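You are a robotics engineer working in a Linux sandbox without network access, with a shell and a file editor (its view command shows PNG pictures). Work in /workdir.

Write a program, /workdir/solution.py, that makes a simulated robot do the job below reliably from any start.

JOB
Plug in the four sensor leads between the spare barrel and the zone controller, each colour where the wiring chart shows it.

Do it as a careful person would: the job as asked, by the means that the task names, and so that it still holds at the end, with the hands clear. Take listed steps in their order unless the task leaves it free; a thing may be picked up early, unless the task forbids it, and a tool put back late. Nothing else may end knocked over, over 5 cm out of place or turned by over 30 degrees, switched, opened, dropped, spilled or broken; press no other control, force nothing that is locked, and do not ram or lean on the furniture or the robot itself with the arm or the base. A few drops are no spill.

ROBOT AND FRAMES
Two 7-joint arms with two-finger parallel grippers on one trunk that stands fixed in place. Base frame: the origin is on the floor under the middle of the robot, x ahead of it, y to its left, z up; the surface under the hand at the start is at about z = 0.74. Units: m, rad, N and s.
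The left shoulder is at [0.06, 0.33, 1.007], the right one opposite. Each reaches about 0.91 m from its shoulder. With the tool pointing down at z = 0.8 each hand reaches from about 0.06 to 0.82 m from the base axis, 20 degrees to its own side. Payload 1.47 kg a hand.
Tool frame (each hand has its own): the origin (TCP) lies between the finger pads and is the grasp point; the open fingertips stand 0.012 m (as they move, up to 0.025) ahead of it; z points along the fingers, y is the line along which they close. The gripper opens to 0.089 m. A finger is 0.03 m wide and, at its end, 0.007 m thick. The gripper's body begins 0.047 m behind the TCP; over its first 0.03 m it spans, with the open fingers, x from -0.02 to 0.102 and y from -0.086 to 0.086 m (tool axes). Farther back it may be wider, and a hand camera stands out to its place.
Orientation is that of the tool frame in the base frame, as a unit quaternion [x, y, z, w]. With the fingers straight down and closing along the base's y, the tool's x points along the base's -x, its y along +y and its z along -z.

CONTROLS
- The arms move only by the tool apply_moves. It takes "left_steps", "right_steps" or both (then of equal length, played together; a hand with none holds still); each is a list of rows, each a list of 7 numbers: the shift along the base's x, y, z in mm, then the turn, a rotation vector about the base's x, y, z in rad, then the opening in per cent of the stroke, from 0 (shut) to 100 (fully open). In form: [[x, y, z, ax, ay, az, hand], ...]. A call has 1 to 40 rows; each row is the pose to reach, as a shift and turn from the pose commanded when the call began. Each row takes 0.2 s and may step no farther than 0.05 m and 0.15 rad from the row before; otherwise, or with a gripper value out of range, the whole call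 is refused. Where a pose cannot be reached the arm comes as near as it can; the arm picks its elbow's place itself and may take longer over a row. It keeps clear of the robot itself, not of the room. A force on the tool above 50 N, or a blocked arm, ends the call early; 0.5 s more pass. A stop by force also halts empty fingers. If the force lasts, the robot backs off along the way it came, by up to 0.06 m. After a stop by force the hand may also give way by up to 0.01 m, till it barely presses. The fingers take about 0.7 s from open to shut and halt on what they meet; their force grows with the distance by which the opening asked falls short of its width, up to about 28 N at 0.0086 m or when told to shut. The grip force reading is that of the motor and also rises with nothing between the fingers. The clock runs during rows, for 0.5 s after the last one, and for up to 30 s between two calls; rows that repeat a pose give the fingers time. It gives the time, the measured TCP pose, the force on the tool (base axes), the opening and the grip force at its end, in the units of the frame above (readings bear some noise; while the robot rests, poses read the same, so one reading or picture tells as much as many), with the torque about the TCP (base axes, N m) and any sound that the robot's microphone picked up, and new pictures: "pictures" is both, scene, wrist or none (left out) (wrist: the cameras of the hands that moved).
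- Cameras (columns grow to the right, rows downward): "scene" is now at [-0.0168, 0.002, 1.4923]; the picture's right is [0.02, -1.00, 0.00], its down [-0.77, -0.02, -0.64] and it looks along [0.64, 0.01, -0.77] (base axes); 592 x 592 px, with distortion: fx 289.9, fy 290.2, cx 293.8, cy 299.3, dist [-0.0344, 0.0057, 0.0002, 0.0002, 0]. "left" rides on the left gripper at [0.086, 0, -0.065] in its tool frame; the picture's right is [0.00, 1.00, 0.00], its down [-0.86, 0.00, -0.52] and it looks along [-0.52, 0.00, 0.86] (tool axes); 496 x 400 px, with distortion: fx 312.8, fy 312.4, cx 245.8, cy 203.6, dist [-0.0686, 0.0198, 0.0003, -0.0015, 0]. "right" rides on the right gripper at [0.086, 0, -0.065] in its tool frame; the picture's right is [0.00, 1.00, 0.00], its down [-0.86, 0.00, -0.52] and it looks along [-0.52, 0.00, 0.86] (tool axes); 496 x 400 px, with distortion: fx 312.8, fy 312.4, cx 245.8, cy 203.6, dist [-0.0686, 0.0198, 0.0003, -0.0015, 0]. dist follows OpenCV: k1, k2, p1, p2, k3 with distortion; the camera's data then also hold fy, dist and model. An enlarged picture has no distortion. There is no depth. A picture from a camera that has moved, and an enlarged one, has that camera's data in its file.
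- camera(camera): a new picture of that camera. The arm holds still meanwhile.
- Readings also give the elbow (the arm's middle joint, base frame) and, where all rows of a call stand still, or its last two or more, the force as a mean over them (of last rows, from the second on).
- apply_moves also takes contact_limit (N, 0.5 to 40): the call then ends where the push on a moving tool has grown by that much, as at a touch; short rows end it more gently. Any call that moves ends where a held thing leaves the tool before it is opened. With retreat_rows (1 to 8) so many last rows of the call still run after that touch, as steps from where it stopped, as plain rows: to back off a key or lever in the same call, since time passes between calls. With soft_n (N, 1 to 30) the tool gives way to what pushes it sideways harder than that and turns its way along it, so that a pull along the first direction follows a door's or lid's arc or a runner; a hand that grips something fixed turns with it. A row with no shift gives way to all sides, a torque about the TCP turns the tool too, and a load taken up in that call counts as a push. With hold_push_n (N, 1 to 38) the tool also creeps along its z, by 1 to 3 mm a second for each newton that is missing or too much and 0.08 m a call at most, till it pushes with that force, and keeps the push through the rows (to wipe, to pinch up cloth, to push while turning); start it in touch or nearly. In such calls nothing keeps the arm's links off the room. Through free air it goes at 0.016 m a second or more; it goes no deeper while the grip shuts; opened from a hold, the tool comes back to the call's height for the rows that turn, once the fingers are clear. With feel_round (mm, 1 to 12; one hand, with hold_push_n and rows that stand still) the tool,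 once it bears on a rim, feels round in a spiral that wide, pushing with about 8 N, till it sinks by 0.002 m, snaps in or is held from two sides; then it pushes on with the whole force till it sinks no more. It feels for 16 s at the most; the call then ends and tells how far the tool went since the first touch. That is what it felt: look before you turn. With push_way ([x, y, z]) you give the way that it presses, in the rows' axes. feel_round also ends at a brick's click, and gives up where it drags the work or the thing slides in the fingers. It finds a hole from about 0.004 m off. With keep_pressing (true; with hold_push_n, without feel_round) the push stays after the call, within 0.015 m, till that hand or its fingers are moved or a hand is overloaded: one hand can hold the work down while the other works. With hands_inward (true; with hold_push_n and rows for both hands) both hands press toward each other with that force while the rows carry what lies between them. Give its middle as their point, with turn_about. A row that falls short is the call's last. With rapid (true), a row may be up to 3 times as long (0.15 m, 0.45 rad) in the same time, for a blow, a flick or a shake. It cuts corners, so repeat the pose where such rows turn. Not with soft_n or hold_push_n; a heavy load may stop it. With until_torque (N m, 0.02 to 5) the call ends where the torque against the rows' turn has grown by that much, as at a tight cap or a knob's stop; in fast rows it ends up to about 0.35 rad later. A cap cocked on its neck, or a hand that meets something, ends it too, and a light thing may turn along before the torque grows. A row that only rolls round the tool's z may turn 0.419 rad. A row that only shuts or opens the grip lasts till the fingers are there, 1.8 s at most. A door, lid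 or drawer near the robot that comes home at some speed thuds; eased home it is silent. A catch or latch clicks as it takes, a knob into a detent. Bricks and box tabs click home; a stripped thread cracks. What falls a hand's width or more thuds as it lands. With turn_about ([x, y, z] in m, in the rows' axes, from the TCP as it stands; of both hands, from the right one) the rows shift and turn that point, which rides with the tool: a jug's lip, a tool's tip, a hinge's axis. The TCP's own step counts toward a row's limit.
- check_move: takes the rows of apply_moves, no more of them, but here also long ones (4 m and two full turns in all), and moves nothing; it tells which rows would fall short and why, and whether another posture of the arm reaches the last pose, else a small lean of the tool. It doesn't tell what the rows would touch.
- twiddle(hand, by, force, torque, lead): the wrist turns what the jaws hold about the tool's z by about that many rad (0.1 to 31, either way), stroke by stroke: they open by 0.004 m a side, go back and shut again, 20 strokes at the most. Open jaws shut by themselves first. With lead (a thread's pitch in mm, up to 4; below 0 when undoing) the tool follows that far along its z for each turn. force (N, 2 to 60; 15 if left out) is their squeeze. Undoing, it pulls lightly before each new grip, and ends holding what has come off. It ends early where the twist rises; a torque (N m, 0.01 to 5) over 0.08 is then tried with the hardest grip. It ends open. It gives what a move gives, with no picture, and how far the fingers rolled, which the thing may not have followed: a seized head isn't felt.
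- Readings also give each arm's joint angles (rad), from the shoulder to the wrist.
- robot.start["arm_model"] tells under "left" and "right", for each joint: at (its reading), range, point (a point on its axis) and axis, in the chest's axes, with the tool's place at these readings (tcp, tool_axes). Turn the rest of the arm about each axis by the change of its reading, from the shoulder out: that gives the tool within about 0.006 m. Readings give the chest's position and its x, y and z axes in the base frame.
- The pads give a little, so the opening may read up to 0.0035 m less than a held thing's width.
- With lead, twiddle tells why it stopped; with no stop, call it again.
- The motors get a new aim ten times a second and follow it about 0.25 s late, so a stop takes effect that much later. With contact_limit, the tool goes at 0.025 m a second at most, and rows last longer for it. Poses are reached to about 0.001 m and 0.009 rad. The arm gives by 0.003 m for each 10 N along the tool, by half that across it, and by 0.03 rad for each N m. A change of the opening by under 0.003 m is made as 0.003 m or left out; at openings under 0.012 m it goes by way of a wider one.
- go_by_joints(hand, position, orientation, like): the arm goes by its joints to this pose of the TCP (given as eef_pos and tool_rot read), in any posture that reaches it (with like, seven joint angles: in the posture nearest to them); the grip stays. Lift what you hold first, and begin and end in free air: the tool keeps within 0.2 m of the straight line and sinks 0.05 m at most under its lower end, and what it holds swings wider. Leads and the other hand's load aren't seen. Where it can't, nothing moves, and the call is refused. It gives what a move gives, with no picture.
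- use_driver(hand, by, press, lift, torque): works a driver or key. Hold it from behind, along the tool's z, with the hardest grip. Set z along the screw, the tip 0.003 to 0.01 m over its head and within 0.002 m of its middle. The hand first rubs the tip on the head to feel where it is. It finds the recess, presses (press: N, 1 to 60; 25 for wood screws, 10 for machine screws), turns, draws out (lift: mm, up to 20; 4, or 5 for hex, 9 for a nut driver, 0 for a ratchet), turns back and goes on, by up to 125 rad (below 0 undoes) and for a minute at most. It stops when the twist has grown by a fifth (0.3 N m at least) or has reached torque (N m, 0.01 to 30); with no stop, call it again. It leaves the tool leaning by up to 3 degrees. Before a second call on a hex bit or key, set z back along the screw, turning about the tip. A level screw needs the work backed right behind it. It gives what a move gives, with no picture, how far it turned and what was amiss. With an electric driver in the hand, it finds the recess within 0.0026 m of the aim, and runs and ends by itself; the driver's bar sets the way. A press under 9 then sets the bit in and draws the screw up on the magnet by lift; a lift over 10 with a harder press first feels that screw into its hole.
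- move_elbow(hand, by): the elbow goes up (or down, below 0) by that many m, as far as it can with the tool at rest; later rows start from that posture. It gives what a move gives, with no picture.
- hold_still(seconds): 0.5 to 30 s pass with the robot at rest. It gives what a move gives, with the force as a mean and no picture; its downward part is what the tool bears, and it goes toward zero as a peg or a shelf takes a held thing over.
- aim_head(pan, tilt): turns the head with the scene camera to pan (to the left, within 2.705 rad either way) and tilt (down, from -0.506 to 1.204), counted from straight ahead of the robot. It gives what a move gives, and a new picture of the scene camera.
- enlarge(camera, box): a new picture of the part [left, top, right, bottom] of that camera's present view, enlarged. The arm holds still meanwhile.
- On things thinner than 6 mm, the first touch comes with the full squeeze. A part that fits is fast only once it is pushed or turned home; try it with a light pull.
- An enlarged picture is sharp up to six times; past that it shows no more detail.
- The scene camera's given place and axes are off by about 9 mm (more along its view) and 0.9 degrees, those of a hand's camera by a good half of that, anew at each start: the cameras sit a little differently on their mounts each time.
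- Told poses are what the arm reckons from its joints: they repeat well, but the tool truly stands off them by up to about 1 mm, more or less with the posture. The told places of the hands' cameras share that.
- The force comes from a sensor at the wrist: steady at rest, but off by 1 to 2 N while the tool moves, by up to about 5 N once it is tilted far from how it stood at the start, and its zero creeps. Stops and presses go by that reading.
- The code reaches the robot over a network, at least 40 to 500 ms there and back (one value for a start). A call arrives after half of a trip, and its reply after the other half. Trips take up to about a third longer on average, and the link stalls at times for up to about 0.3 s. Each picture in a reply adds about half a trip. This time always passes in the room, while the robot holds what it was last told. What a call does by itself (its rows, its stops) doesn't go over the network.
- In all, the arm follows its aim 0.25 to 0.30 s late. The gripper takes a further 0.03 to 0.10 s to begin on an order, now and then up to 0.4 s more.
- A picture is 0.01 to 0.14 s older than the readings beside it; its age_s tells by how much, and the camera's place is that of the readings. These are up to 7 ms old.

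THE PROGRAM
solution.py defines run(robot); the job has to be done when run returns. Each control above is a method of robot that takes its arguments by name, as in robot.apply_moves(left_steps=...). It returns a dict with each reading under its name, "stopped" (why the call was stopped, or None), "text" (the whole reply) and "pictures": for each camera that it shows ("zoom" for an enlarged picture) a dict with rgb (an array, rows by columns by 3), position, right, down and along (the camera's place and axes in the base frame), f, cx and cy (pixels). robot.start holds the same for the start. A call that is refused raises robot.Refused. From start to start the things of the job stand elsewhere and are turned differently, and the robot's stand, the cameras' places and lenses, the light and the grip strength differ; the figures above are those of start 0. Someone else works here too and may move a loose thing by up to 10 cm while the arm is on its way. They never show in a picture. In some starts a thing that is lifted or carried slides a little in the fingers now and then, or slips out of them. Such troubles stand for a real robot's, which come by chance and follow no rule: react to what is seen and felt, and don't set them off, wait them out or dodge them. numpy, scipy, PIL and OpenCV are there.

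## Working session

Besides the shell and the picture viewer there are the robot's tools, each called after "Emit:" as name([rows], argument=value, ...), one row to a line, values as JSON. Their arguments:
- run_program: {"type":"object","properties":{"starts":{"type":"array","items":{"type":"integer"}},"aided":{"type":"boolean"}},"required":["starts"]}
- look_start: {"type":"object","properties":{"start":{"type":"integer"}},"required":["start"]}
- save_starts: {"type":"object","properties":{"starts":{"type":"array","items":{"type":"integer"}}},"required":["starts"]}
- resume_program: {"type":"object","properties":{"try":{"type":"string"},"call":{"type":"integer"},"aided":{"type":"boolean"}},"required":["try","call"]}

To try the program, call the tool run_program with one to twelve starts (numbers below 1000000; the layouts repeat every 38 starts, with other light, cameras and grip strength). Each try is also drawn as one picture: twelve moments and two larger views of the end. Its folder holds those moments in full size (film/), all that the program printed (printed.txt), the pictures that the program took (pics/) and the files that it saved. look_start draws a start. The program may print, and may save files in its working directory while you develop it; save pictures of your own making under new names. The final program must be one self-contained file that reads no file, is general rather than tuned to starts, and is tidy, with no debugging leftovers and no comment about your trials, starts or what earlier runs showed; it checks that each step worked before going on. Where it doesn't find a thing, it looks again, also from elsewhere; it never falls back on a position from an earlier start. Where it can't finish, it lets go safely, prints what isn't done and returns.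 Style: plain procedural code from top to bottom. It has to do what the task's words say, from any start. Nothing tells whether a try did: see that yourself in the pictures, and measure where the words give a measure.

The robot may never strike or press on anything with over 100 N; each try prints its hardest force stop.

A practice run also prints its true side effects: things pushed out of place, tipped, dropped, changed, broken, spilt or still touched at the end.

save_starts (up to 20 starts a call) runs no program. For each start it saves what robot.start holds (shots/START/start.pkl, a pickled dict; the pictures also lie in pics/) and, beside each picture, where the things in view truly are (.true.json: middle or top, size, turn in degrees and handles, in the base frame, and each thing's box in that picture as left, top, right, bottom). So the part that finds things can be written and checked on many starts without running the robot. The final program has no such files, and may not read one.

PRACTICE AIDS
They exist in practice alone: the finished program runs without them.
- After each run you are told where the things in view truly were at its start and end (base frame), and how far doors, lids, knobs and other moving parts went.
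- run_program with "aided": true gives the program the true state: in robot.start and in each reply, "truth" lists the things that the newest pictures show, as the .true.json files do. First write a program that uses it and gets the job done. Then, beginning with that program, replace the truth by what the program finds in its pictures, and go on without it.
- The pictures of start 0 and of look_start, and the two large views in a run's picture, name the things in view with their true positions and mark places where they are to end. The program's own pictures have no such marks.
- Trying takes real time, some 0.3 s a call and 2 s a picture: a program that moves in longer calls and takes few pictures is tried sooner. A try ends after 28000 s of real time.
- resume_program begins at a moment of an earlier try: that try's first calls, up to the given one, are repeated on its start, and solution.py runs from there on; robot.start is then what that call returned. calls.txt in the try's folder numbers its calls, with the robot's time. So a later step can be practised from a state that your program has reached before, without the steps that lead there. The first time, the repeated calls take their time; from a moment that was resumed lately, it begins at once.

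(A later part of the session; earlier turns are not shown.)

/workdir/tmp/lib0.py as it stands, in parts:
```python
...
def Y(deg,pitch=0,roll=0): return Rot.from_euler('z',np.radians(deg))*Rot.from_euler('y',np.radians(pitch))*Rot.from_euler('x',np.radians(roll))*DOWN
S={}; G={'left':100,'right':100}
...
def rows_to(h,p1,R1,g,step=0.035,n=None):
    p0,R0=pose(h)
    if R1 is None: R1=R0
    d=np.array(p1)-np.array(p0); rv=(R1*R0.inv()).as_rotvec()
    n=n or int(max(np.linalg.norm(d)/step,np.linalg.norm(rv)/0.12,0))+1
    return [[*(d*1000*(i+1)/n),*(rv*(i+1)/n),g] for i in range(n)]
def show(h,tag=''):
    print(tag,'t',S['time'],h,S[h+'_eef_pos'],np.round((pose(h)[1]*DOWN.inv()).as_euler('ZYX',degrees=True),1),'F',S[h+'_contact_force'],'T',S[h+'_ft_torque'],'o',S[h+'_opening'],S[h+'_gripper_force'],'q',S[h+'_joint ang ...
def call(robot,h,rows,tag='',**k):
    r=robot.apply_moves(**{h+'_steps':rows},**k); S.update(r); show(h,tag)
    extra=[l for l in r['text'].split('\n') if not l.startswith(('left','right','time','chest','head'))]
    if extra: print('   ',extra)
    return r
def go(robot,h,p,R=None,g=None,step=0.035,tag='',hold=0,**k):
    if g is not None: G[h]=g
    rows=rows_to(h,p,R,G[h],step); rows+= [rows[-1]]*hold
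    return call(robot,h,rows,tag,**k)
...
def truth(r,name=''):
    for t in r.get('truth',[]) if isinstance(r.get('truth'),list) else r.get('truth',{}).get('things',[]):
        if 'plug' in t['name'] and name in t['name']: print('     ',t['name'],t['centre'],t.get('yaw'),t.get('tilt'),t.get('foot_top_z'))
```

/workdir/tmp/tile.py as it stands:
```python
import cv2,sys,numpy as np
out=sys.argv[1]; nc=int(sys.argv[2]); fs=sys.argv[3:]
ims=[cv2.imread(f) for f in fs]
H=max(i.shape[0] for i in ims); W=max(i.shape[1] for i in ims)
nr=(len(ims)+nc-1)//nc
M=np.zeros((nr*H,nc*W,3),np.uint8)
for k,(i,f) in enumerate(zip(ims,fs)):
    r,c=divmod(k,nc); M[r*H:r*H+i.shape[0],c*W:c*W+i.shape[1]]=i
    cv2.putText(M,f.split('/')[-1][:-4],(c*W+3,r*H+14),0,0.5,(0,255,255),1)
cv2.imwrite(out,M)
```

View /workdir/tmp/a.png

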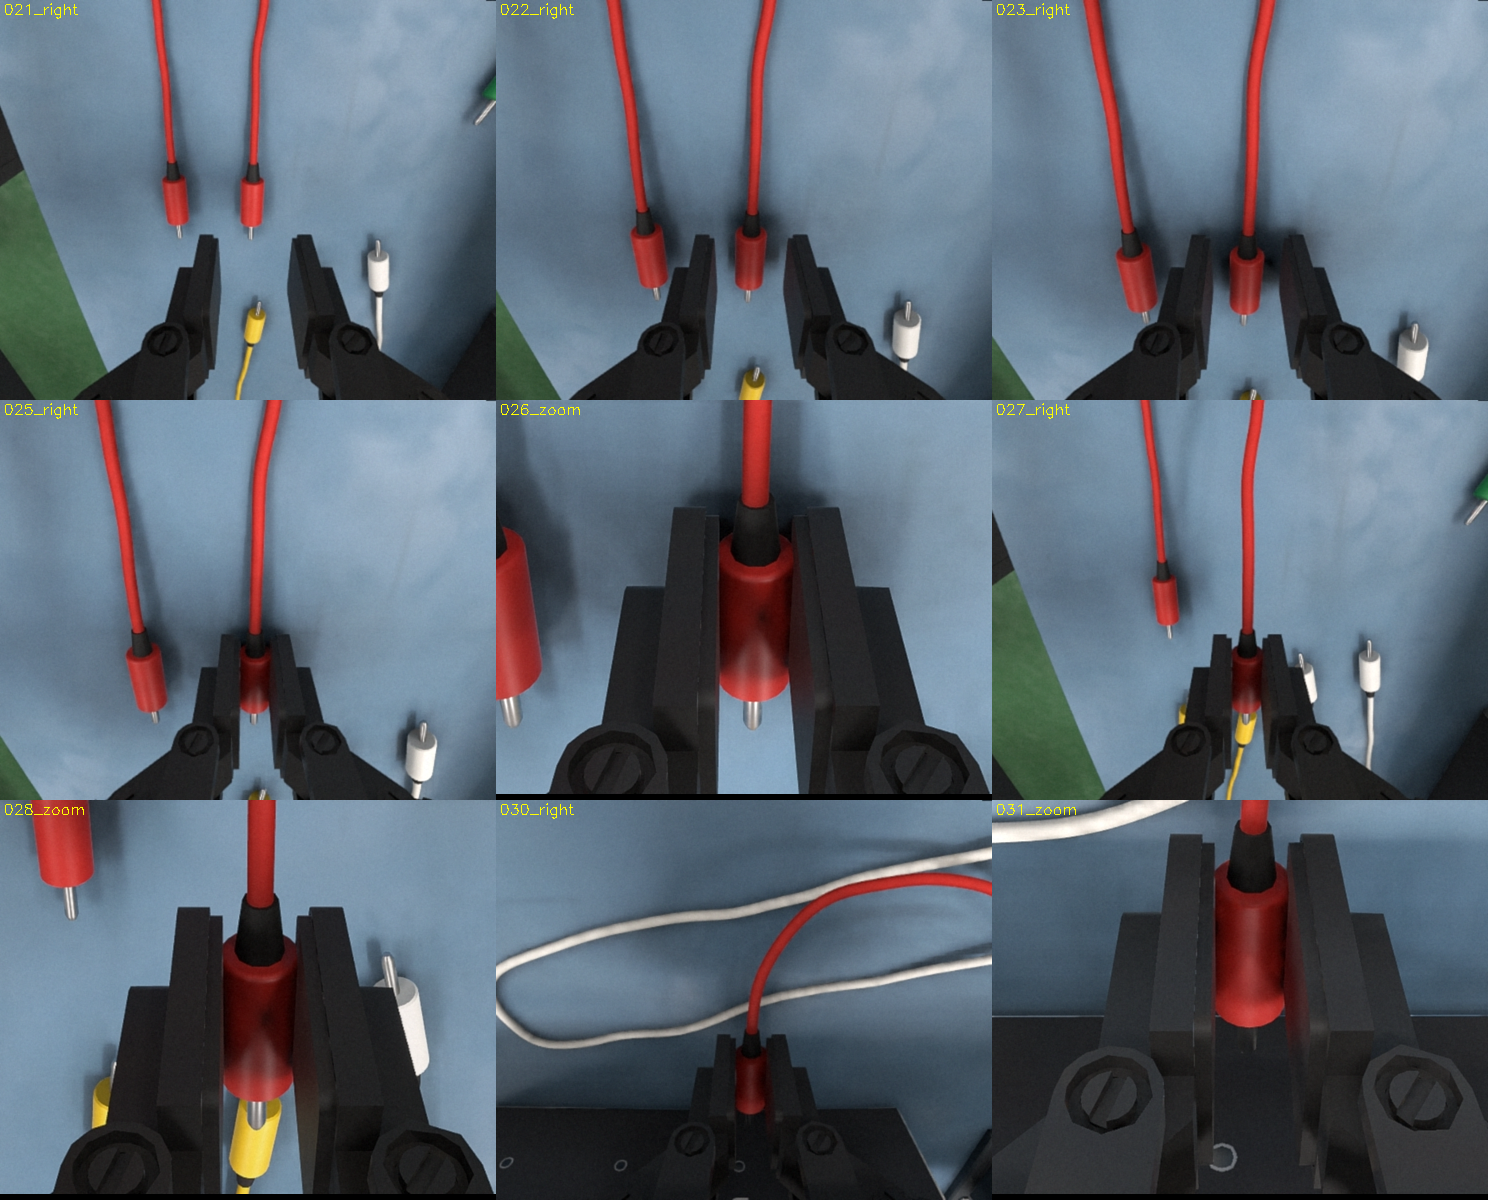

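View /workdir/runs/005_start0/pics/030_scene.png

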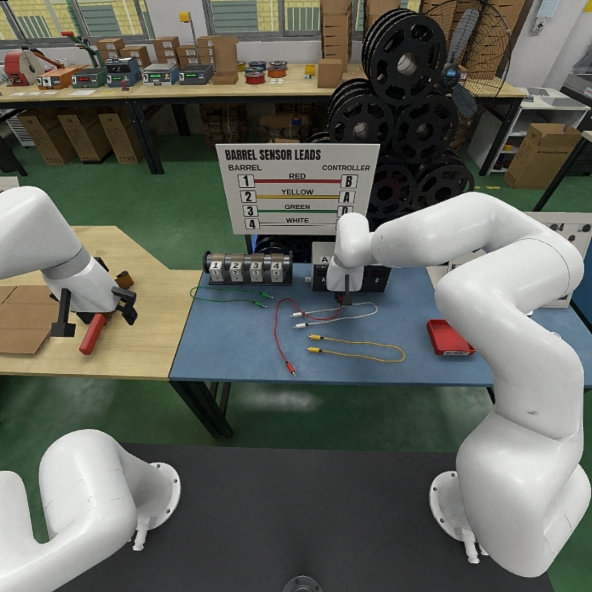

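```bash
cd /workdir; cat tmp/lib0.py - > solution.py <<'E'
def run(robot):
    S.update(robot.start); h='right'; G[h]=0
    y0,z0=-0.1177,0.794
    for dy,dz in ((0.004,0),(0.003,0),(0.002,0),(0.0,0.003),(0,0.002),(0,-0.003),(0,-0.002),(-0.003,0),(-0.002,0),(0,0)):
        go(robot,h,[0.612,y0+dy,z0+dz],Y(0),hold=1)
        go(robot,h,[0.612,y0+dy,z0+dz],Y(0),hold=1)
        r=call(robot,h,[[k,0,0,0,0,0,0] for k in range(1,26)],f'push {dy} {dz}',contact_limit=4)
        if (dy,dz) in ((0.004,0),(0,-0.003)): truth(robot.enlarge(camera=h,box=[190,250,310,350]),'red')
        if (dy,dz)!=(0,0): call(robot,h,[[-k*3,0,0,0,0,0,0] for k in range(1,5)],'back')
    truth(robot.enlarge(camera=h,box=[190,250,310,350]),'red')
    for i in range(12):
        r=call(robot,h,[[1.5,0,0,0,0,0,0]]*3,'in')
        if S[h+'_contact_force'][0]<-36: break
    truth(robot.enlarge(camera=h,box=[190,250,310,350]),'red')
E
sed -i 's/if extra: print.*/if extra and not r["stopped"]: print("   ",extra)/; s/,.q.,S\[h+._joint angles.\],S\[.stopped.\])/,(S["stopped"] or "")[:60])/' solution.py tmp/lib0.py
```

```text
(no output)
```

Emit:
resume_program(try="runs/005_start0", call=25, aided=true)

```text
start 0: the program ran to its end; ended at 147 s after 55 calls; force stops 0; side effects: sensor lead red b is still touched; picture: runs/006_start0/film.png
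truly, at the start (base frame, m): red sensor lead middle [0.45, 0.225, 0.743]; red sensor plug middle [0.425, 0.077, 0.746], turned 120.0 degrees; red sensor plug middle [0.469, 0.076, 0.746], turned 176.0 degrees; yellow sensor lead middle [0.432, -0.174, 0.743]; yellow sensor plug middle [0.428, -0.025, 0.746], turned 169.0 degrees; yellow sensor plug middle [0.472, -0.03, 0.746], turned 168.0 degrees; green sensor lead middle [0.64, 0.283, 0.743]; green sensor plug middle [0.595, 0.148, 0.746], turned 117.0 degrees; green sensor plug middle [0.635, 0.131, 0.746], turned 68.0 degrees; white sensor lead middle [0.569, -0.123, 0.743]; white sensor plug middle [0.512, 0.015, 0.746], turned -177.0 degrees; white sensor plug middle [0.555, 0.026, 0.746], turned 30.0 degrees
truly, at the end (base frame, m): red sensor lead middle [0.543, 0.025, 0.748]; red sensor plug middle [0.366, 0.037, 0.747], turned 117.0 degrees; red sensor plug middle [0.634, -0.117, 0.769], turned -162.0 degrees; yellow sensor lead middle [0.432, -0.174, 0.743]; yellow sensor plug middle [0.428, -0.025, 0.746], turned 169.0 degrees; yellow sensor plug middle [0.472, -0.03, 0.746], turned 168.0 degrees; green sensor lead middle [0.64, 0.283, 0.743]; green sensor plug middle [0.595, 0.148, 0.746], turned 117.0 degrees; green sensor plug middle [0.635, 0.131, 0.746], turned 68.0 degrees; white sensor lead middle [0.569, -0.123, 0.743]; white sensor plug middle [0.512, 0.015, 0.746], turned -177.0 degrees; white sensor plug middle [0.555, 0.026, 0.747], turned 54.0 degrees; empty spool middle [0.948, -0.169, 0.791], turned -90.0 degrees; empty spool middle [0.948, 0.03, 0.791], turned -90.0 degrees; red scrap tray middle [0.475, -0.432, 0.755], turned -90.0 degrees; empty spool middle [0.948, -0.268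, 0.963], turned 93.0 degrees
6.8 right [0.6115, -0.12, 0.7938] [-0.1 -0.5  0. ] F [-0.2, -0.1, 0.1] T [0.02, -0.03, 0.0] o 0.0129 28.5 
push -0.002 0 t 121.1 right [0.6262, -0.1197, 0.7936] [-0.1 -0.5  0. ] F [-1.0, -0.1, 0.0] T [0.01, -0.06, 0.01] o 0.0129 28.0 stopped in row 18 (right hand): the force on the tool change
back t 122.7 right [0.614, -0.1192, 0.794] [ 0.  -0.5 -0.1] F [-0.3, -0.2, 0.3] T [0.02, -0.06, 0.0] o 0.0129 28.1 
 t 123.8 right [0.6125, -0.1178, 0.794] [-0.1  0.1 -0. ] F [-0.1, -0.1, 0.0] T [0.01, -0.02, 0.01] o 0.0129 27.8 
 t 125.0 right [0.6117, -0.1179, 0.794] [-0.1  0.1 -0. ] F [-0.1, -0.1, 0.0] T [0.02, -0.01, 0.01] o 0.0129 27.7 
push 0 0 t 129.4 right [0.6261, -0.1178, 0.7936] [-0.1  0.1 -0.1] F [-0.7, -0.1, 0.0] T [0.01, -0.04, 0.01] o 0.0129 27.9 stopped in row 18 (right hand): the force on the tool change
      red sensor plug [0.366, 0.037, 0.747] 116.0 90 [0.74, 0.753]
      red sensor plug [0.634, -0.118, 0.773] 144.0 90 [0.766, 0.78]
in t 131.2 right [0.6262, -0.1176, 0.7935] [-0.1  0.3 -0.1] F [-2.8, -0.4, 0.7] T [-0.01, 0.02, -0.01] o 0.0129 27.1 
in t 132.6 right [0.6263, -0.1177, 0.7936] [-0.   0.5 -0.1] F [-6.6, -0.2, 1.3] T [-0.02, 0.08, 0.0] o 0.0129 27.7 
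in t 133.9 right [0.6263, -0.1176, 0.7934] [-0.   0.6 -0.1] F [-9.9, -0.8, 3.3] T [-0.03, 0.07, -0.02] o 0.0129 27.9 
in t 135.3 right [0.6264, -0.1175, 0.7935] [-0.   0.9 -0.2] F [-13.5, -1.6, 3.8] T [-0.04, 0.13, -0.05] o 0.0129 28.1 
in t 136.8 right [0.6265, -0.1175, 0.7936] [-0.   1.  -0.2] F [-15.9, -2.0, 4.8] T [-0.07, 0.15, -0.06] o 0.0129 27.8 
in t 138.1 right [0.6266, -0.117, 0.7926] [-0.   1.3 -0.2] F [-19.5, -2.3, 5.5] T [-0.05, 0.2, -0.07] o 0.0129 27.9 
in t 139.5 right [0.6268, -0.1166, 0.7921] [-0.   1.4 -0.3] F [-22.4, -2.9, 7.0] T [-0.06, 0.18, -0.09] o 0.0129 27.2 
in t 140.9 right [0.6275, -0.1169, 0.7905] [0.2 1.6 0. ] F [-24.2, -2.1, 6.0] T [-0.07, 0.25, -0.06] o 0.0129 27.9 
in t 142.3 right [0.6277, -0.1169, 0.7902] [0.2 1.9 0. ] F [-26.3, -2.4, 5.4] T [-0.07, 0.29, -0.08] o 0.0129 28.0 
in t 143.7 right [0.628, -0.1168, 0.7898] [0.1 1.7 0. ] F [-28.3, -3.0, 6.1] T [0.03, 0.34, -0.09] o 0.0129 28.0 
in t 145.0 right [0.6287, -0.1168, 0.7892] [0.2 1.4 0. ] F [-31.2, -3.4, 7.0] T [-0.09, -0.25, -0.07] o 0.0129 27.8 
in t 146.4 right [0.6291, -0.1167, 0.7892] [0.2 1.4 0. ] F [-32.6, -3.9, 6.1] T [-0.01, -0.34, -0.08] o 0.0129 28.0 
      red sensor plug [0.366, 0.037, 0.747] 117.0 90 [0.74, 0.753]
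      red sensor plug [0.634, -0.117, 0.769] -163.0 93 [0.761, 0.777]
```

```bash
cd /workdir; d=$(ls -d runs/* | tail -1); grep -v "^ t\|^back" $d/printed.txt | cut -c1-170; cd $d/pics; python3 /workdir/tmp/tile.py /workdir/tmp/a.png 4 $(ls *zoom.png | tail -4)
```

```text
push 0.004 0 t 54.4 right [0.6265, -0.1134, 0.7933] [0.  0.6 0. ] F [-0.8, 0.1, 0.0] T [0.01, -0.06, 0.01] o 0.0129 27.6 stopped in row 18 (right hand): the force on the 
      red sensor plug [0.366, 0.037, 0.747] 117.0 90 [0.74, 0.753]
      red sensor plug [0.634, -0.113, 0.773] 88.0 90 [0.766, 0.779]
push 0.003 0 t 63.0 right [0.6265, -0.1143, 0.7939] [0.  0.1 0. ] F [-0.9, 0.0, 0.0] T [-0.02, -0.07, 0.0] o 0.0129 27.8 stopped in row 18 (right hand): the force on the 
push 0.002 0 t 71.2 right [0.626, -0.1153, 0.7936] [ 0.  -0.3  0. ] F [-0.7, -0.1, 0.0] T [0.0, -0.02, 0.01] o 0.0129 28.0 stopped in row 18 (right hand): the force on th
push 0.0 0.003 t 79.5 right [0.627, -0.1175, 0.797] [0. 0. 0.] F [-0.4, 0.1, -0.1] T [-0.02, -0.07, 0.0] o 0.0129 27.5 stopped in row 18 (right hand): the force on the to
push 0 0.002 t 87.7 right [0.626, -0.1175, 0.7957] [ 0.  -0.3  0. ] F [-0.8, 0.1, 0.0] T [-0.01, -0.07, 0.0] o 0.0129 27.6 stopped in row 18 (right hand): the force on th
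push 0 -0.003 t 95.9 right [0.6263, -0.1173, 0.7902] [0.  0.1 0. ] F [-0.7, 0.0, 0.0] T [0.0, -0.03, 0.0] o 0.0129 27.8 stopped in row 18 (right hand): the force on the t
      red sensor plug [0.366, 0.037, 0.747] 117.0 90 [0.74, 0.753]
      red sensor plug [0.634, -0.117, 0.77] 148.0 90 [0.763, 0.776]
push 0 -0.002 t 104.5 right [0.6262, -0.117, 0.792] [-0.1 -0.3  0. ] F [-0.6, -0.1, -0.1] T [0.01, -0.01, 0.01] o 0.0129 27.7 stopped in row 17 (right hand): the force on
push -0.003 0 t 112.8 right [0.6263, -0.1207, 0.7935] [-0.1  0.1 -0.1] F [-0.7, 0.1, -0.1] T [-0.02, -0.01, 0.01] o 0.0129 27.9 stopped in row 18 (right hand): the force 
push -0.002 0 t 121.1 right [0.6262, -0.1197, 0.7936] [-0.1 -0.5  0. ] F [-1.0, -0.1, 0.0] T [0.01, -0.06, 0.01] o 0.0129 28.0 stopped in row 18 (right hand): the force o
push 0 0 t 129.4 right [0.6261, -0.1178, 0.7936] [-0.1  0.1 -0.1] F [-0.7, -0.1, 0.0] T [0.01, -0.04, 0.01] o 0.0129 27.9 stopped in row 18 (right hand): the force on the
      red sensor plug [0.366, 0.037, 0.747] 116.0 90 [0.74, 0.753]
      red sensor plug [0.634, -0.118, 0.773] 144.0 90 [0.766, 0.78]
in t 131.2 right [0.6262, -0.1176, 0.7935] [-0.1  0.3 -0.1] F [-2.8, -0.4, 0.7] T [-0.01, 0.02, -0.01] o 0.0129 27.1 
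in t 132.6 right [0.6263, -0.1177, 0.7936] [-0.   0.5 -0.1] F [-6.6, -0.2, 1.3] T [-0.02, 0.08, 0.0] o 0.0129 27.7 
in t 133.9 right [0.6263, -0.1176, 0.7934] [-0.   0.6 -0.1] F [-9.9, -0.8, 3.3] T [-0.03, 0.07, -0.02] o 0.0129 27.9 
in t 135.3 right [0.6264, -0.1175, 0.7935] [-0.   0.9 -0.2] F [-13.5, -1.6, 3.8] T [-0.04, 0.13, -0.05] o 0.0129 28.1 
in t 136.8 right [0.6265, -0.1175, 0.7936] [-0.   1.  -0.2] F [-15.9, -2.0, 4.8] T [-0.07, 0.15, -0.06] o 0.0129 27.8 
in t 138.1 right [0.6266, -0.117, 0.7926] [-0.   1.3 -0.2] F [-19.5, -2.3, 5.5] T [-0.05, 0.2, -0.07] o 0.0129 27.9 
in t 139.5 right [0.6268, -0.1166, 0.7921] [-0.   1.4 -0.3] F [-22.4, -2.9, 7.0] T [-0.06, 0.18, -0.09] o 0.0129 27.2 
in t 140.9 right [0.6275, -0.1169, 0.7905] [0.2 1.6 0. ] F [-24.2, -2.1, 6.0] T [-0.07, 0.25, -0.06] o 0.0129 27.9 
in t 142.3 right [0.6277, -0.1169, 0.7902] [0.2 1.9 0. ] F [-26.3, -2.4, 5.4] T [-0.07, 0.29, -0.08] o 0.0129 28.0 
in t 143.7 right [0.628, -0.1168, 0.7898] [0.1 1.7 0. ] F [-28.3, -3.0, 6.1] T [0.03, 0.34, -0.09] o 0.0129 28.0 
in t 145.0 right [0.6287, -0.1168, 0.7892] [0.2 1.4 0. ] F [-31.2, -3.4, 7.0] T [-0.09, -0.25, -0.07] o 0.0129 27.8 
in t 146.4 right [0.6291, -0.1167, 0.7892] [0.2 1.4 0. ] F [-32.6, -3.9, 6.1] T [-0.01, -0.34, -0.08] o 0.0129 28.0 
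      red sensor plug [0.366, 0.037, 0.747] 117.0 90 [0.74, 0.753]
      red sensor plug [0.634, -0.117, 0.769] -163.0 93 [0.761, 0.777]
```

View /workdir/tmp/a.png

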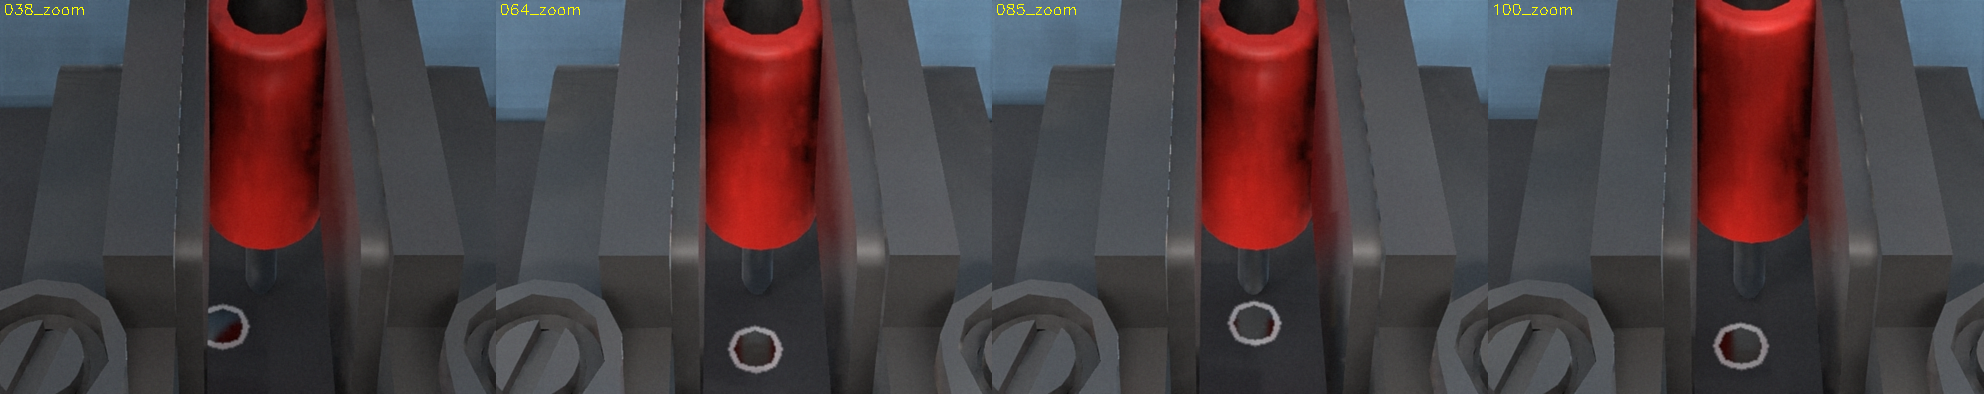

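```bash
cd /workdir; cat tmp/lib0.py - > solution.py <<'E'
def run(robot):
    S.update(robot.start); h='right'; G[h]=0
    y0,z0=-0.1177,0.800
    for dy,dz in ((0.003,0),(0.002,0),(0.0012,0),(0.0,0.003),(0,0.002),(0,0.001),(0,-0.003),(0,-0.002),(0,-0.001),(-0.003,0),(-0.002,0),(-0.0012,0),(0,0)):
        go(robot,h,[0.618,y0+dy,z0+dz],Y(0),hold=1)
        go(robot,h,[0.618,y0+dy,z0+dz],Y(0),hold=1)
        r=call(robot,h,[[k,0,0,0,0,0,0] for k in range(1,26)],f'push {dy} {dz}',contact_limit=3)
        if (dy,dz) in ((0.003,0),(0,-0.003)): truth(robot.enlarge(camera=h,box=[190,250,310,350]),'red')
        if (dy,dz)!=(0,0): call(robot,h,[[-k*3,0,0,0,0,0,0] for k in range(1,6)],'back')
    truth(robot.enlarge(camera=h,box=[190,250,310,350]),'red')
    for i in range(22):
        r=call(robot,h,[[1.2,0,0,0,0,0,0]]*3,'in')
        if S[h+'_contact_force'][0]<-27: break
    truth(robot.enlarge(camera=h,box=[190,250,310,350]),'red')
E
```

```text
(no output)
```

Emit:
resume_program(try="runs/005_start0", call=25, aided=true)

```text
start 0: the program ran to its end; ended at 174 s after 77 calls; force stops 2, the hardest at 50 N; side effects: sensor lead red b is still touched; picture: runs/007_start0/film.png
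truly, at the start (base frame, m): red sensor lead middle [0.45, 0.225, 0.743]; red sensor plug middle [0.425, 0.077, 0.746], turned 120.0 degrees; red sensor plug middle [0.469, 0.076, 0.746], turned 176.0 degrees; yellow sensor lead middle [0.432, -0.174, 0.743]; yellow sensor plug middle [0.428, -0.025, 0.746], turned 169.0 degrees; yellow sensor plug middle [0.472, -0.03, 0.746], turned 168.0 degrees; green sensor lead middle [0.64, 0.283, 0.743]; green sensor plug middle [0.595, 0.148, 0.746], turned 117.0 degrees; green sensor plug middle [0.635, 0.131, 0.746], turned 68.0 degrees; white sensor lead middle [0.569, -0.123, 0.743]; white sensor plug middle [0.512, 0.015, 0.746], turned -177.0 degrees; white sensor plug middle [0.555, 0.026, 0.746], turned 30.0 degrees
truly, at the end (base frame, m): red sensor lead middle [0.547, 0.024, 0.749]; red sensor plug middle [0.365, 0.037, 0.747], turned 113.0 degrees; red sensor plug middle [0.643, -0.117, 0.777], turned -111.0 degrees; yellow sensor lead middle [0.432, -0.174, 0.743]; yellow sensor plug middle [0.428, -0.025, 0.746], turned 169.0 degrees; yellow sensor plug middle [0.472, -0.03, 0.746], turned 168.0 degrees; green sensor lead middle [0.64, 0.283, 0.743]; green sensor plug middle [0.595, 0.148, 0.746], turned 117.0 degrees; green sensor plug middle [0.635, 0.131, 0.746], turned 68.0 degrees; white sensor lead middle [0.569, -0.123, 0.743]; white sensor plug middle [0.512, 0.015, 0.746], turned -177.0 degrees; white sensor plug middle [0.555, 0.026, 0.747], turned 49.0 degrees; empty spool middle [0.948, -0.169, 0.791], turned -90.0 degrees; empty spool middle [0.948, 0.03, 0.791], turned -90.0 degrees; red scrap tray middle [0.475, -0.432, 0.755], turned -90.0 degrees; empty spool middle [0.948, -0.268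, 0.963], turned 93.0 degrees
177, 0.7989] [-0.1  0.6 -0.2] F [-5.5, -0.6, -3.0] T [-0.02, 0.18, -0.02] o 0.0129 28.0 
in t 152.2 right [0.6339, -0.1178, 0.799] [-0.2  0.7 -0.2] F [-7.1, -0.9, -2.1] T [-0.04, 0.2, -0.03] o 0.0129 27.9 
in t 153.6 right [0.6343, -0.1178, 0.799] [-0.2  0.8 -0.2] F [-9.1, -1.3, -1.1] T [-0.05, 0.19, -0.04] o 0.0129 27.8 
in t 155.0 right [0.6349, -0.1177, 0.7992] [-0.1  0.9 -0.2] F [-10.9, -0.8, -0.3] T [-0.03, 0.2, -0.02] o 0.0129 27.5 
in t 156.4 right [0.6351, -0.1176, 0.7991] [-0.2  0.8 -0.2] F [-12.6, -2.0, 1.6] T [-0.06, 0.17, -0.07] o 0.0129 27.9 
in t 157.8 right [0.636, -0.1175, 0.7986] [-0.2  0.3 -0.1] F [-19.2, -2.6, 1.6] T [0.07, -0.81, -0.28] o 0.0129 28.2 
in t 159.2 right [0.6361, -0.1177, 0.7984] [0.1 0.1 0. ] F [-13.1, -1.7, -0.4] T [0.02, 0.16, -0.03] o 0.0129 28.1 
in t 160.6 right [0.6371, -0.1177, 0.7981] [-0.2 -0.6  0. ] F [-16.5, -2.6, 0.8] T [-0.11, 0.17, -0.1] o 0.0129 28.0 
in t 162.0 right [0.6375, -0.1177, 0.798] [-0.2 -1.   0. ] F [-20.6, -2.7, 3.8] T [-0.14, 0.1, -0.13] o 0.0129 28.2 
in t 163.8 right [0.6375, -0.1176, 0.7977] [-0.3 -1.  -0.1] F [-2.4, 0.0, -1.5] T [-0.02, 0.11, 0.01] o 0.0129 28.3 stopped in row 3 (right hand): the force on the tool passed 
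in t 165.2 right [0.6374, -0.1176, 0.7976] [-0.3 -1.  -0.2] F [-8.7, -1.0, 3.1] T [-0.05, 0.33, 0.03] o 0.0129 28.0 
    ['stops so far: 1, the hardest at 50 N']
in t 166.6 right [0.6373, -0.1172, 0.7974] [-0.5 -1.1 -0.2] F [-5.9, -1.7, 0.0] T [-0.02, 0.15, -0.11] o 0.0129 27.7 
    ['stops so far: 1, the hardest at 50 N']
in t 167.9 right [0.6372, -0.1172, 0.7975] [-0.5 -0.9 -0.3] F [-14.7, -2.0, 5.9] T [-0.06, 0.35, -0.01] o 0.0129 27.6 
    ['stops so far: 1, the hardest at 50 N']
in t 169.3 right [0.6372, -0.1171, 0.7972] [-0.6 -1.1 -0.3] F [-10.9, -2.7, 1.2] T [-0.05, 0.15, -0.16] o 0.0129 28.0 
    ['stops so far: 1, the hardest at 50 N']
in t 170.7 right [0.6373, -0.1171, 0.7969] [-0.6 -1.1 -0.3] F [-13.6, -3.4, 2.9] T [0.0, 0.22, -0.17] o 0.0129 28.0 
    ['stops so far: 1, the hardest at 50 N']
in t 172.1 right [0.6374, -0.1172, 0.7963] [-0.6 -1.1 -0.2] F [-24.0, -4.3, 11.1] T [-0.13, 0.53, -0.08] o 0.0129 28.2 
    ['stops so far: 1, the hardest at 50 N']
in t 174.0 right [0.637, -0.1172, 0.7953] [-0.8 -0.9 -0.1] F [-3.2, 0.3, 1.2] T [-0.09, 0.11, 0.01] o 0.0129 28.0 stopped in row 3 (right hand): the force on the tool passed 
      red sensor plug [0.365, 0.037, 0.747] 113.0 90 [0.74, 0.753]
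      red sensor plug [0.643, -0.117, 0.777] -113.0 93 [0.769, 0.785]
```

```bash
cd /workdir; d=$(ls -d runs/* | tail -1); grep -v "^ t\|^back" $d/printed.txt | cut -c1-140 | head -24; cd $d/pics; python3 /workdir/tmp/tile.py /workdir/tmp/a.png 4 $(ls *zoom.png | tail -4)
```

```text
push 0.003 0 t 53.0 right [0.6262, -0.1149, 0.7997] [ 0.  -0.2  0. ] F [-0.5, -0.1, -0.1] T [0.01, -0.02, 0.0] o 0.0129 27.3 stopped in row 
      red sensor plug [0.366, 0.037, 0.747] 117.0 90 [0.74, 0.753]
      red sensor plug [0.634, -0.115, 0.779] 162.0 91 [0.772, 0.786]
push 0.002 0 t 60.5 right [0.6264, -0.1157, 0.7989] [-0.2  0.   0. ] F [-0.7, 0.0, 0.0] T [-0.02, -0.1, 0.0] o 0.0129 27.6 stopped in row 11
push 0.0012 0 t 68.2 right [0.6296, -0.1176, 0.7985] [ 0.1  0.1 -0.1] F [0.6, -1.7, -2.1] T [-0.01, -0.06, -0.05] o 0.0129 27.7 stopped in r
push 0.0 0.003 t 75.5 right [0.6264, -0.1175, 0.8025] [0.2 0.2 0.3] F [-0.8, -0.1, -0.1] T [0.0, -0.07, 0.0] o 0.0129 28.2 stopped in row 12
push 0 0.002 t 82.7 right [0.6262, -0.1174, 0.8022] [ 0.1 -0.2  0.3] F [-0.9, -0.1, -0.1] T [0.02, -0.06, 0.01] o 0.0129 27.7 stopped in row
push 0 0.001 t 90.0 right [0.6267, -0.1174, 0.8005] [ 0.2  0.1 -0.1] F [-1.3, -0.1, -1.2] T [0.01, 0.0, 0.0] o 0.0129 27.6 stopped in row 12
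push 0 -0.003 t 97.4 right [0.6276, -0.1176, 0.7978] [-0.3  0.3 -0.2] F [-0.5, 0.1, 0.1] T [-0.02, -0.09, 0.01] o 0.0129 27.6 stopped in row
      red sensor plug [0.366, 0.037, 0.747] 115.0 90 [0.74, 0.753]
      red sensor plug [0.635, -0.118, 0.777] 120.0 90 [0.77, 0.784]
push 0 -0.002 t 105.1 right [0.6274, -0.1175, 0.7979] [ 0.1 -0.2  0.3] F [-0.5, -0.3, 0.3] T [0.01, -0.07, 0.0] o 0.0129 27.9 stopped in row
push 0 -0.001 t 112.5 right [0.6286, -0.1176, 0.7985] [-0.3 -0.2  0.3] F [-0.4, 0.0, -0.1] T [-0.01, -0.03, 0.01] o 0.0129 27.8 stopped in r
push -0.003 0 t 119.9 right [0.6266, -0.1201, 0.7991] [ 0.2  0.5 -0.2] F [-0.8, 0.3, 0.2] T [-0.01, -0.07, 0.0] o 0.0129 27.7 stopped in row
push -0.002 0 t 127.2 right [0.6273, -0.1189, 0.7992] [ 0.2  0.  -0.2] F [-0.7, 0.4, -0.1] T [0.03, -0.04, 0.03] o 0.0129 27.9 stopped in ro
push -0.0012 0 t 134.8 right [0.6289, -0.1179, 0.7988] [0.  0.5 0. ] F [0.2, 2.3, -0.6] T [0.05, -0.05, 0.08] o 0.0129 28.5 stopped in row 1
push 0 0 t 142.2 right [0.6282, -0.1179, 0.7986] [-0.1  0.2 -0.1] F [0.2, 0.3, -2.3] T [0.02, 0.04, 0.03] o 0.0129 27.9 stopped in row 13 (r
      red sensor plug [0.366, 0.037, 0.747] 114.0 90 [0.74, 0.753]
      red sensor plug [0.636, -0.118, 0.778] 136.0 90 [0.772, 0.785]
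in t 143.9 right [0.628, -0.1179, 0.799] [-0.1  0.2 -0.1] F [-2.5, -0.2, -1.7] T [-0.01, 0.12, -0.01] o 0.0129 27.8 
in t 145.3 right [0.6294, -0.1177, 0.7988] [-0.1  0.5 -0.1] F [-2.6, 0.1, -3.2] T [-0.01, 0.11, 0.0] o 0.0129 27.8 
in t 146.7 right [0.6299, -0.1177, 0.7989] [-0.1  0.5 -0.1] F [-3.6, 0.0, -3.6] T [-0.02, 0.17, 0.0] o 0.0129 28.2 
in t 148.1 right [0.6304, -0.1177, 0.7987] [-0.1  0.6 -0.1] F [-5.4, -0.5, -2.7] T [0.0, 0.17, -0.02] o 0.0129 27.6 
in t 149.5 right [0.6323, -0.1176, 0.7988] [-0.1  0.6 -0.2] F [-5.4, -0.6, -3.0] T [-0.01, 0.19, -0.01] o 0.0129 27.9 
```

View /workdir/tmp/a.png

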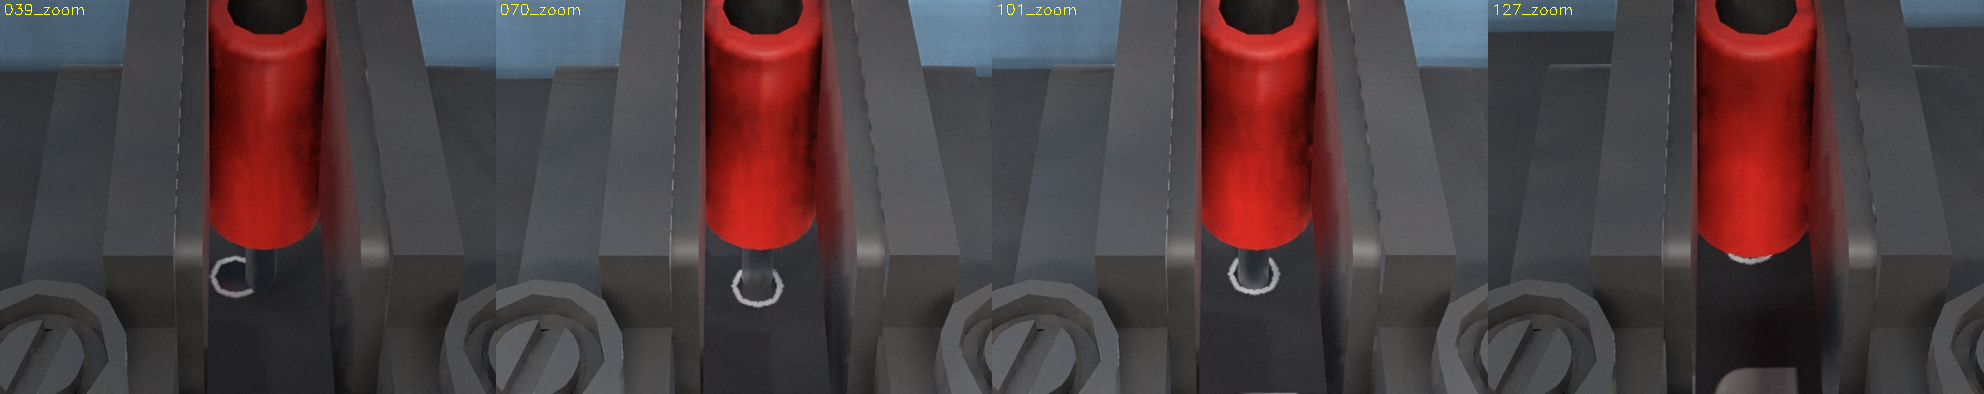

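```bash
cd /workdir; cat >> tmp/lib0.py <<'E'
def both(robot,pl,Rl,pr,Rr,**k):
    a=rows_to('left',pl,Rl,G['left']); b=rows_to('right',pr,Rr,G['right']); n=max(len(a),len(b))
    a=rows_to('left',pl,Rl,G['left'],n=n); b=rows_to('right',pr,Rr,G['right'],n=n)
    r=robot.apply_moves(left_steps=a+[a[-1]],right_steps=b+[b[-1]],**k); S.update(r); show('left'); show('right'); return r
def proj(c,P):
    d=np.atleast_2d(P)-c['position']; z=d@c['along']
    return np.stack([c['cx']+c['f']*(d@c['right'])/z,c['cy']+c['f']*(d@c['down'])/z],-1)
def zoom(robot,c,P,half,cam='scene'):
    u,v=proj(c,P)[0]; w=half*c['f']/((np.array(P)-c['position'])@c['along'])
    return robot.enlarge(camera=cam,box=[int(u-w),int(v-w),int(u+w),int(v+w)])
E
cat tmp/lib0.py - > solution.py <<'E'
def run(robot):
    S.update(robot.start)
    both(robot,[0.30,0.46,1.05],Y(0),[0.30,-0.46,1.05],Y(0))
    r=robot.aim_head(pan=0,tilt=0.95); c=r['pictures']['scene']
    zoom(robot,c,[0.47,0.21,0.74],0.28)
    zoom(robot,c,[0.47,-0.23,0.74],0.28)
    zoom(robot,c,[0.78,0.0,0.97],0.36)
    zoom(robot,c,[0.63,0.0,0.78],0.42)
    both(robot,[0.29,0.15,0.90],Y(0),[0.29,-0.17,0.90],Y(0),pictures='wrist')
    for h in ('left','right'): robot.enlarge(camera=h,box=[50,150,446,400])
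    G['left']=G['right']=30
    both(robot,[0.31,0.15,0.89],Y(0),[0.31,-0.17,0.89],Y(0),pictures='wrist')
E
```

```text
(no output)
```

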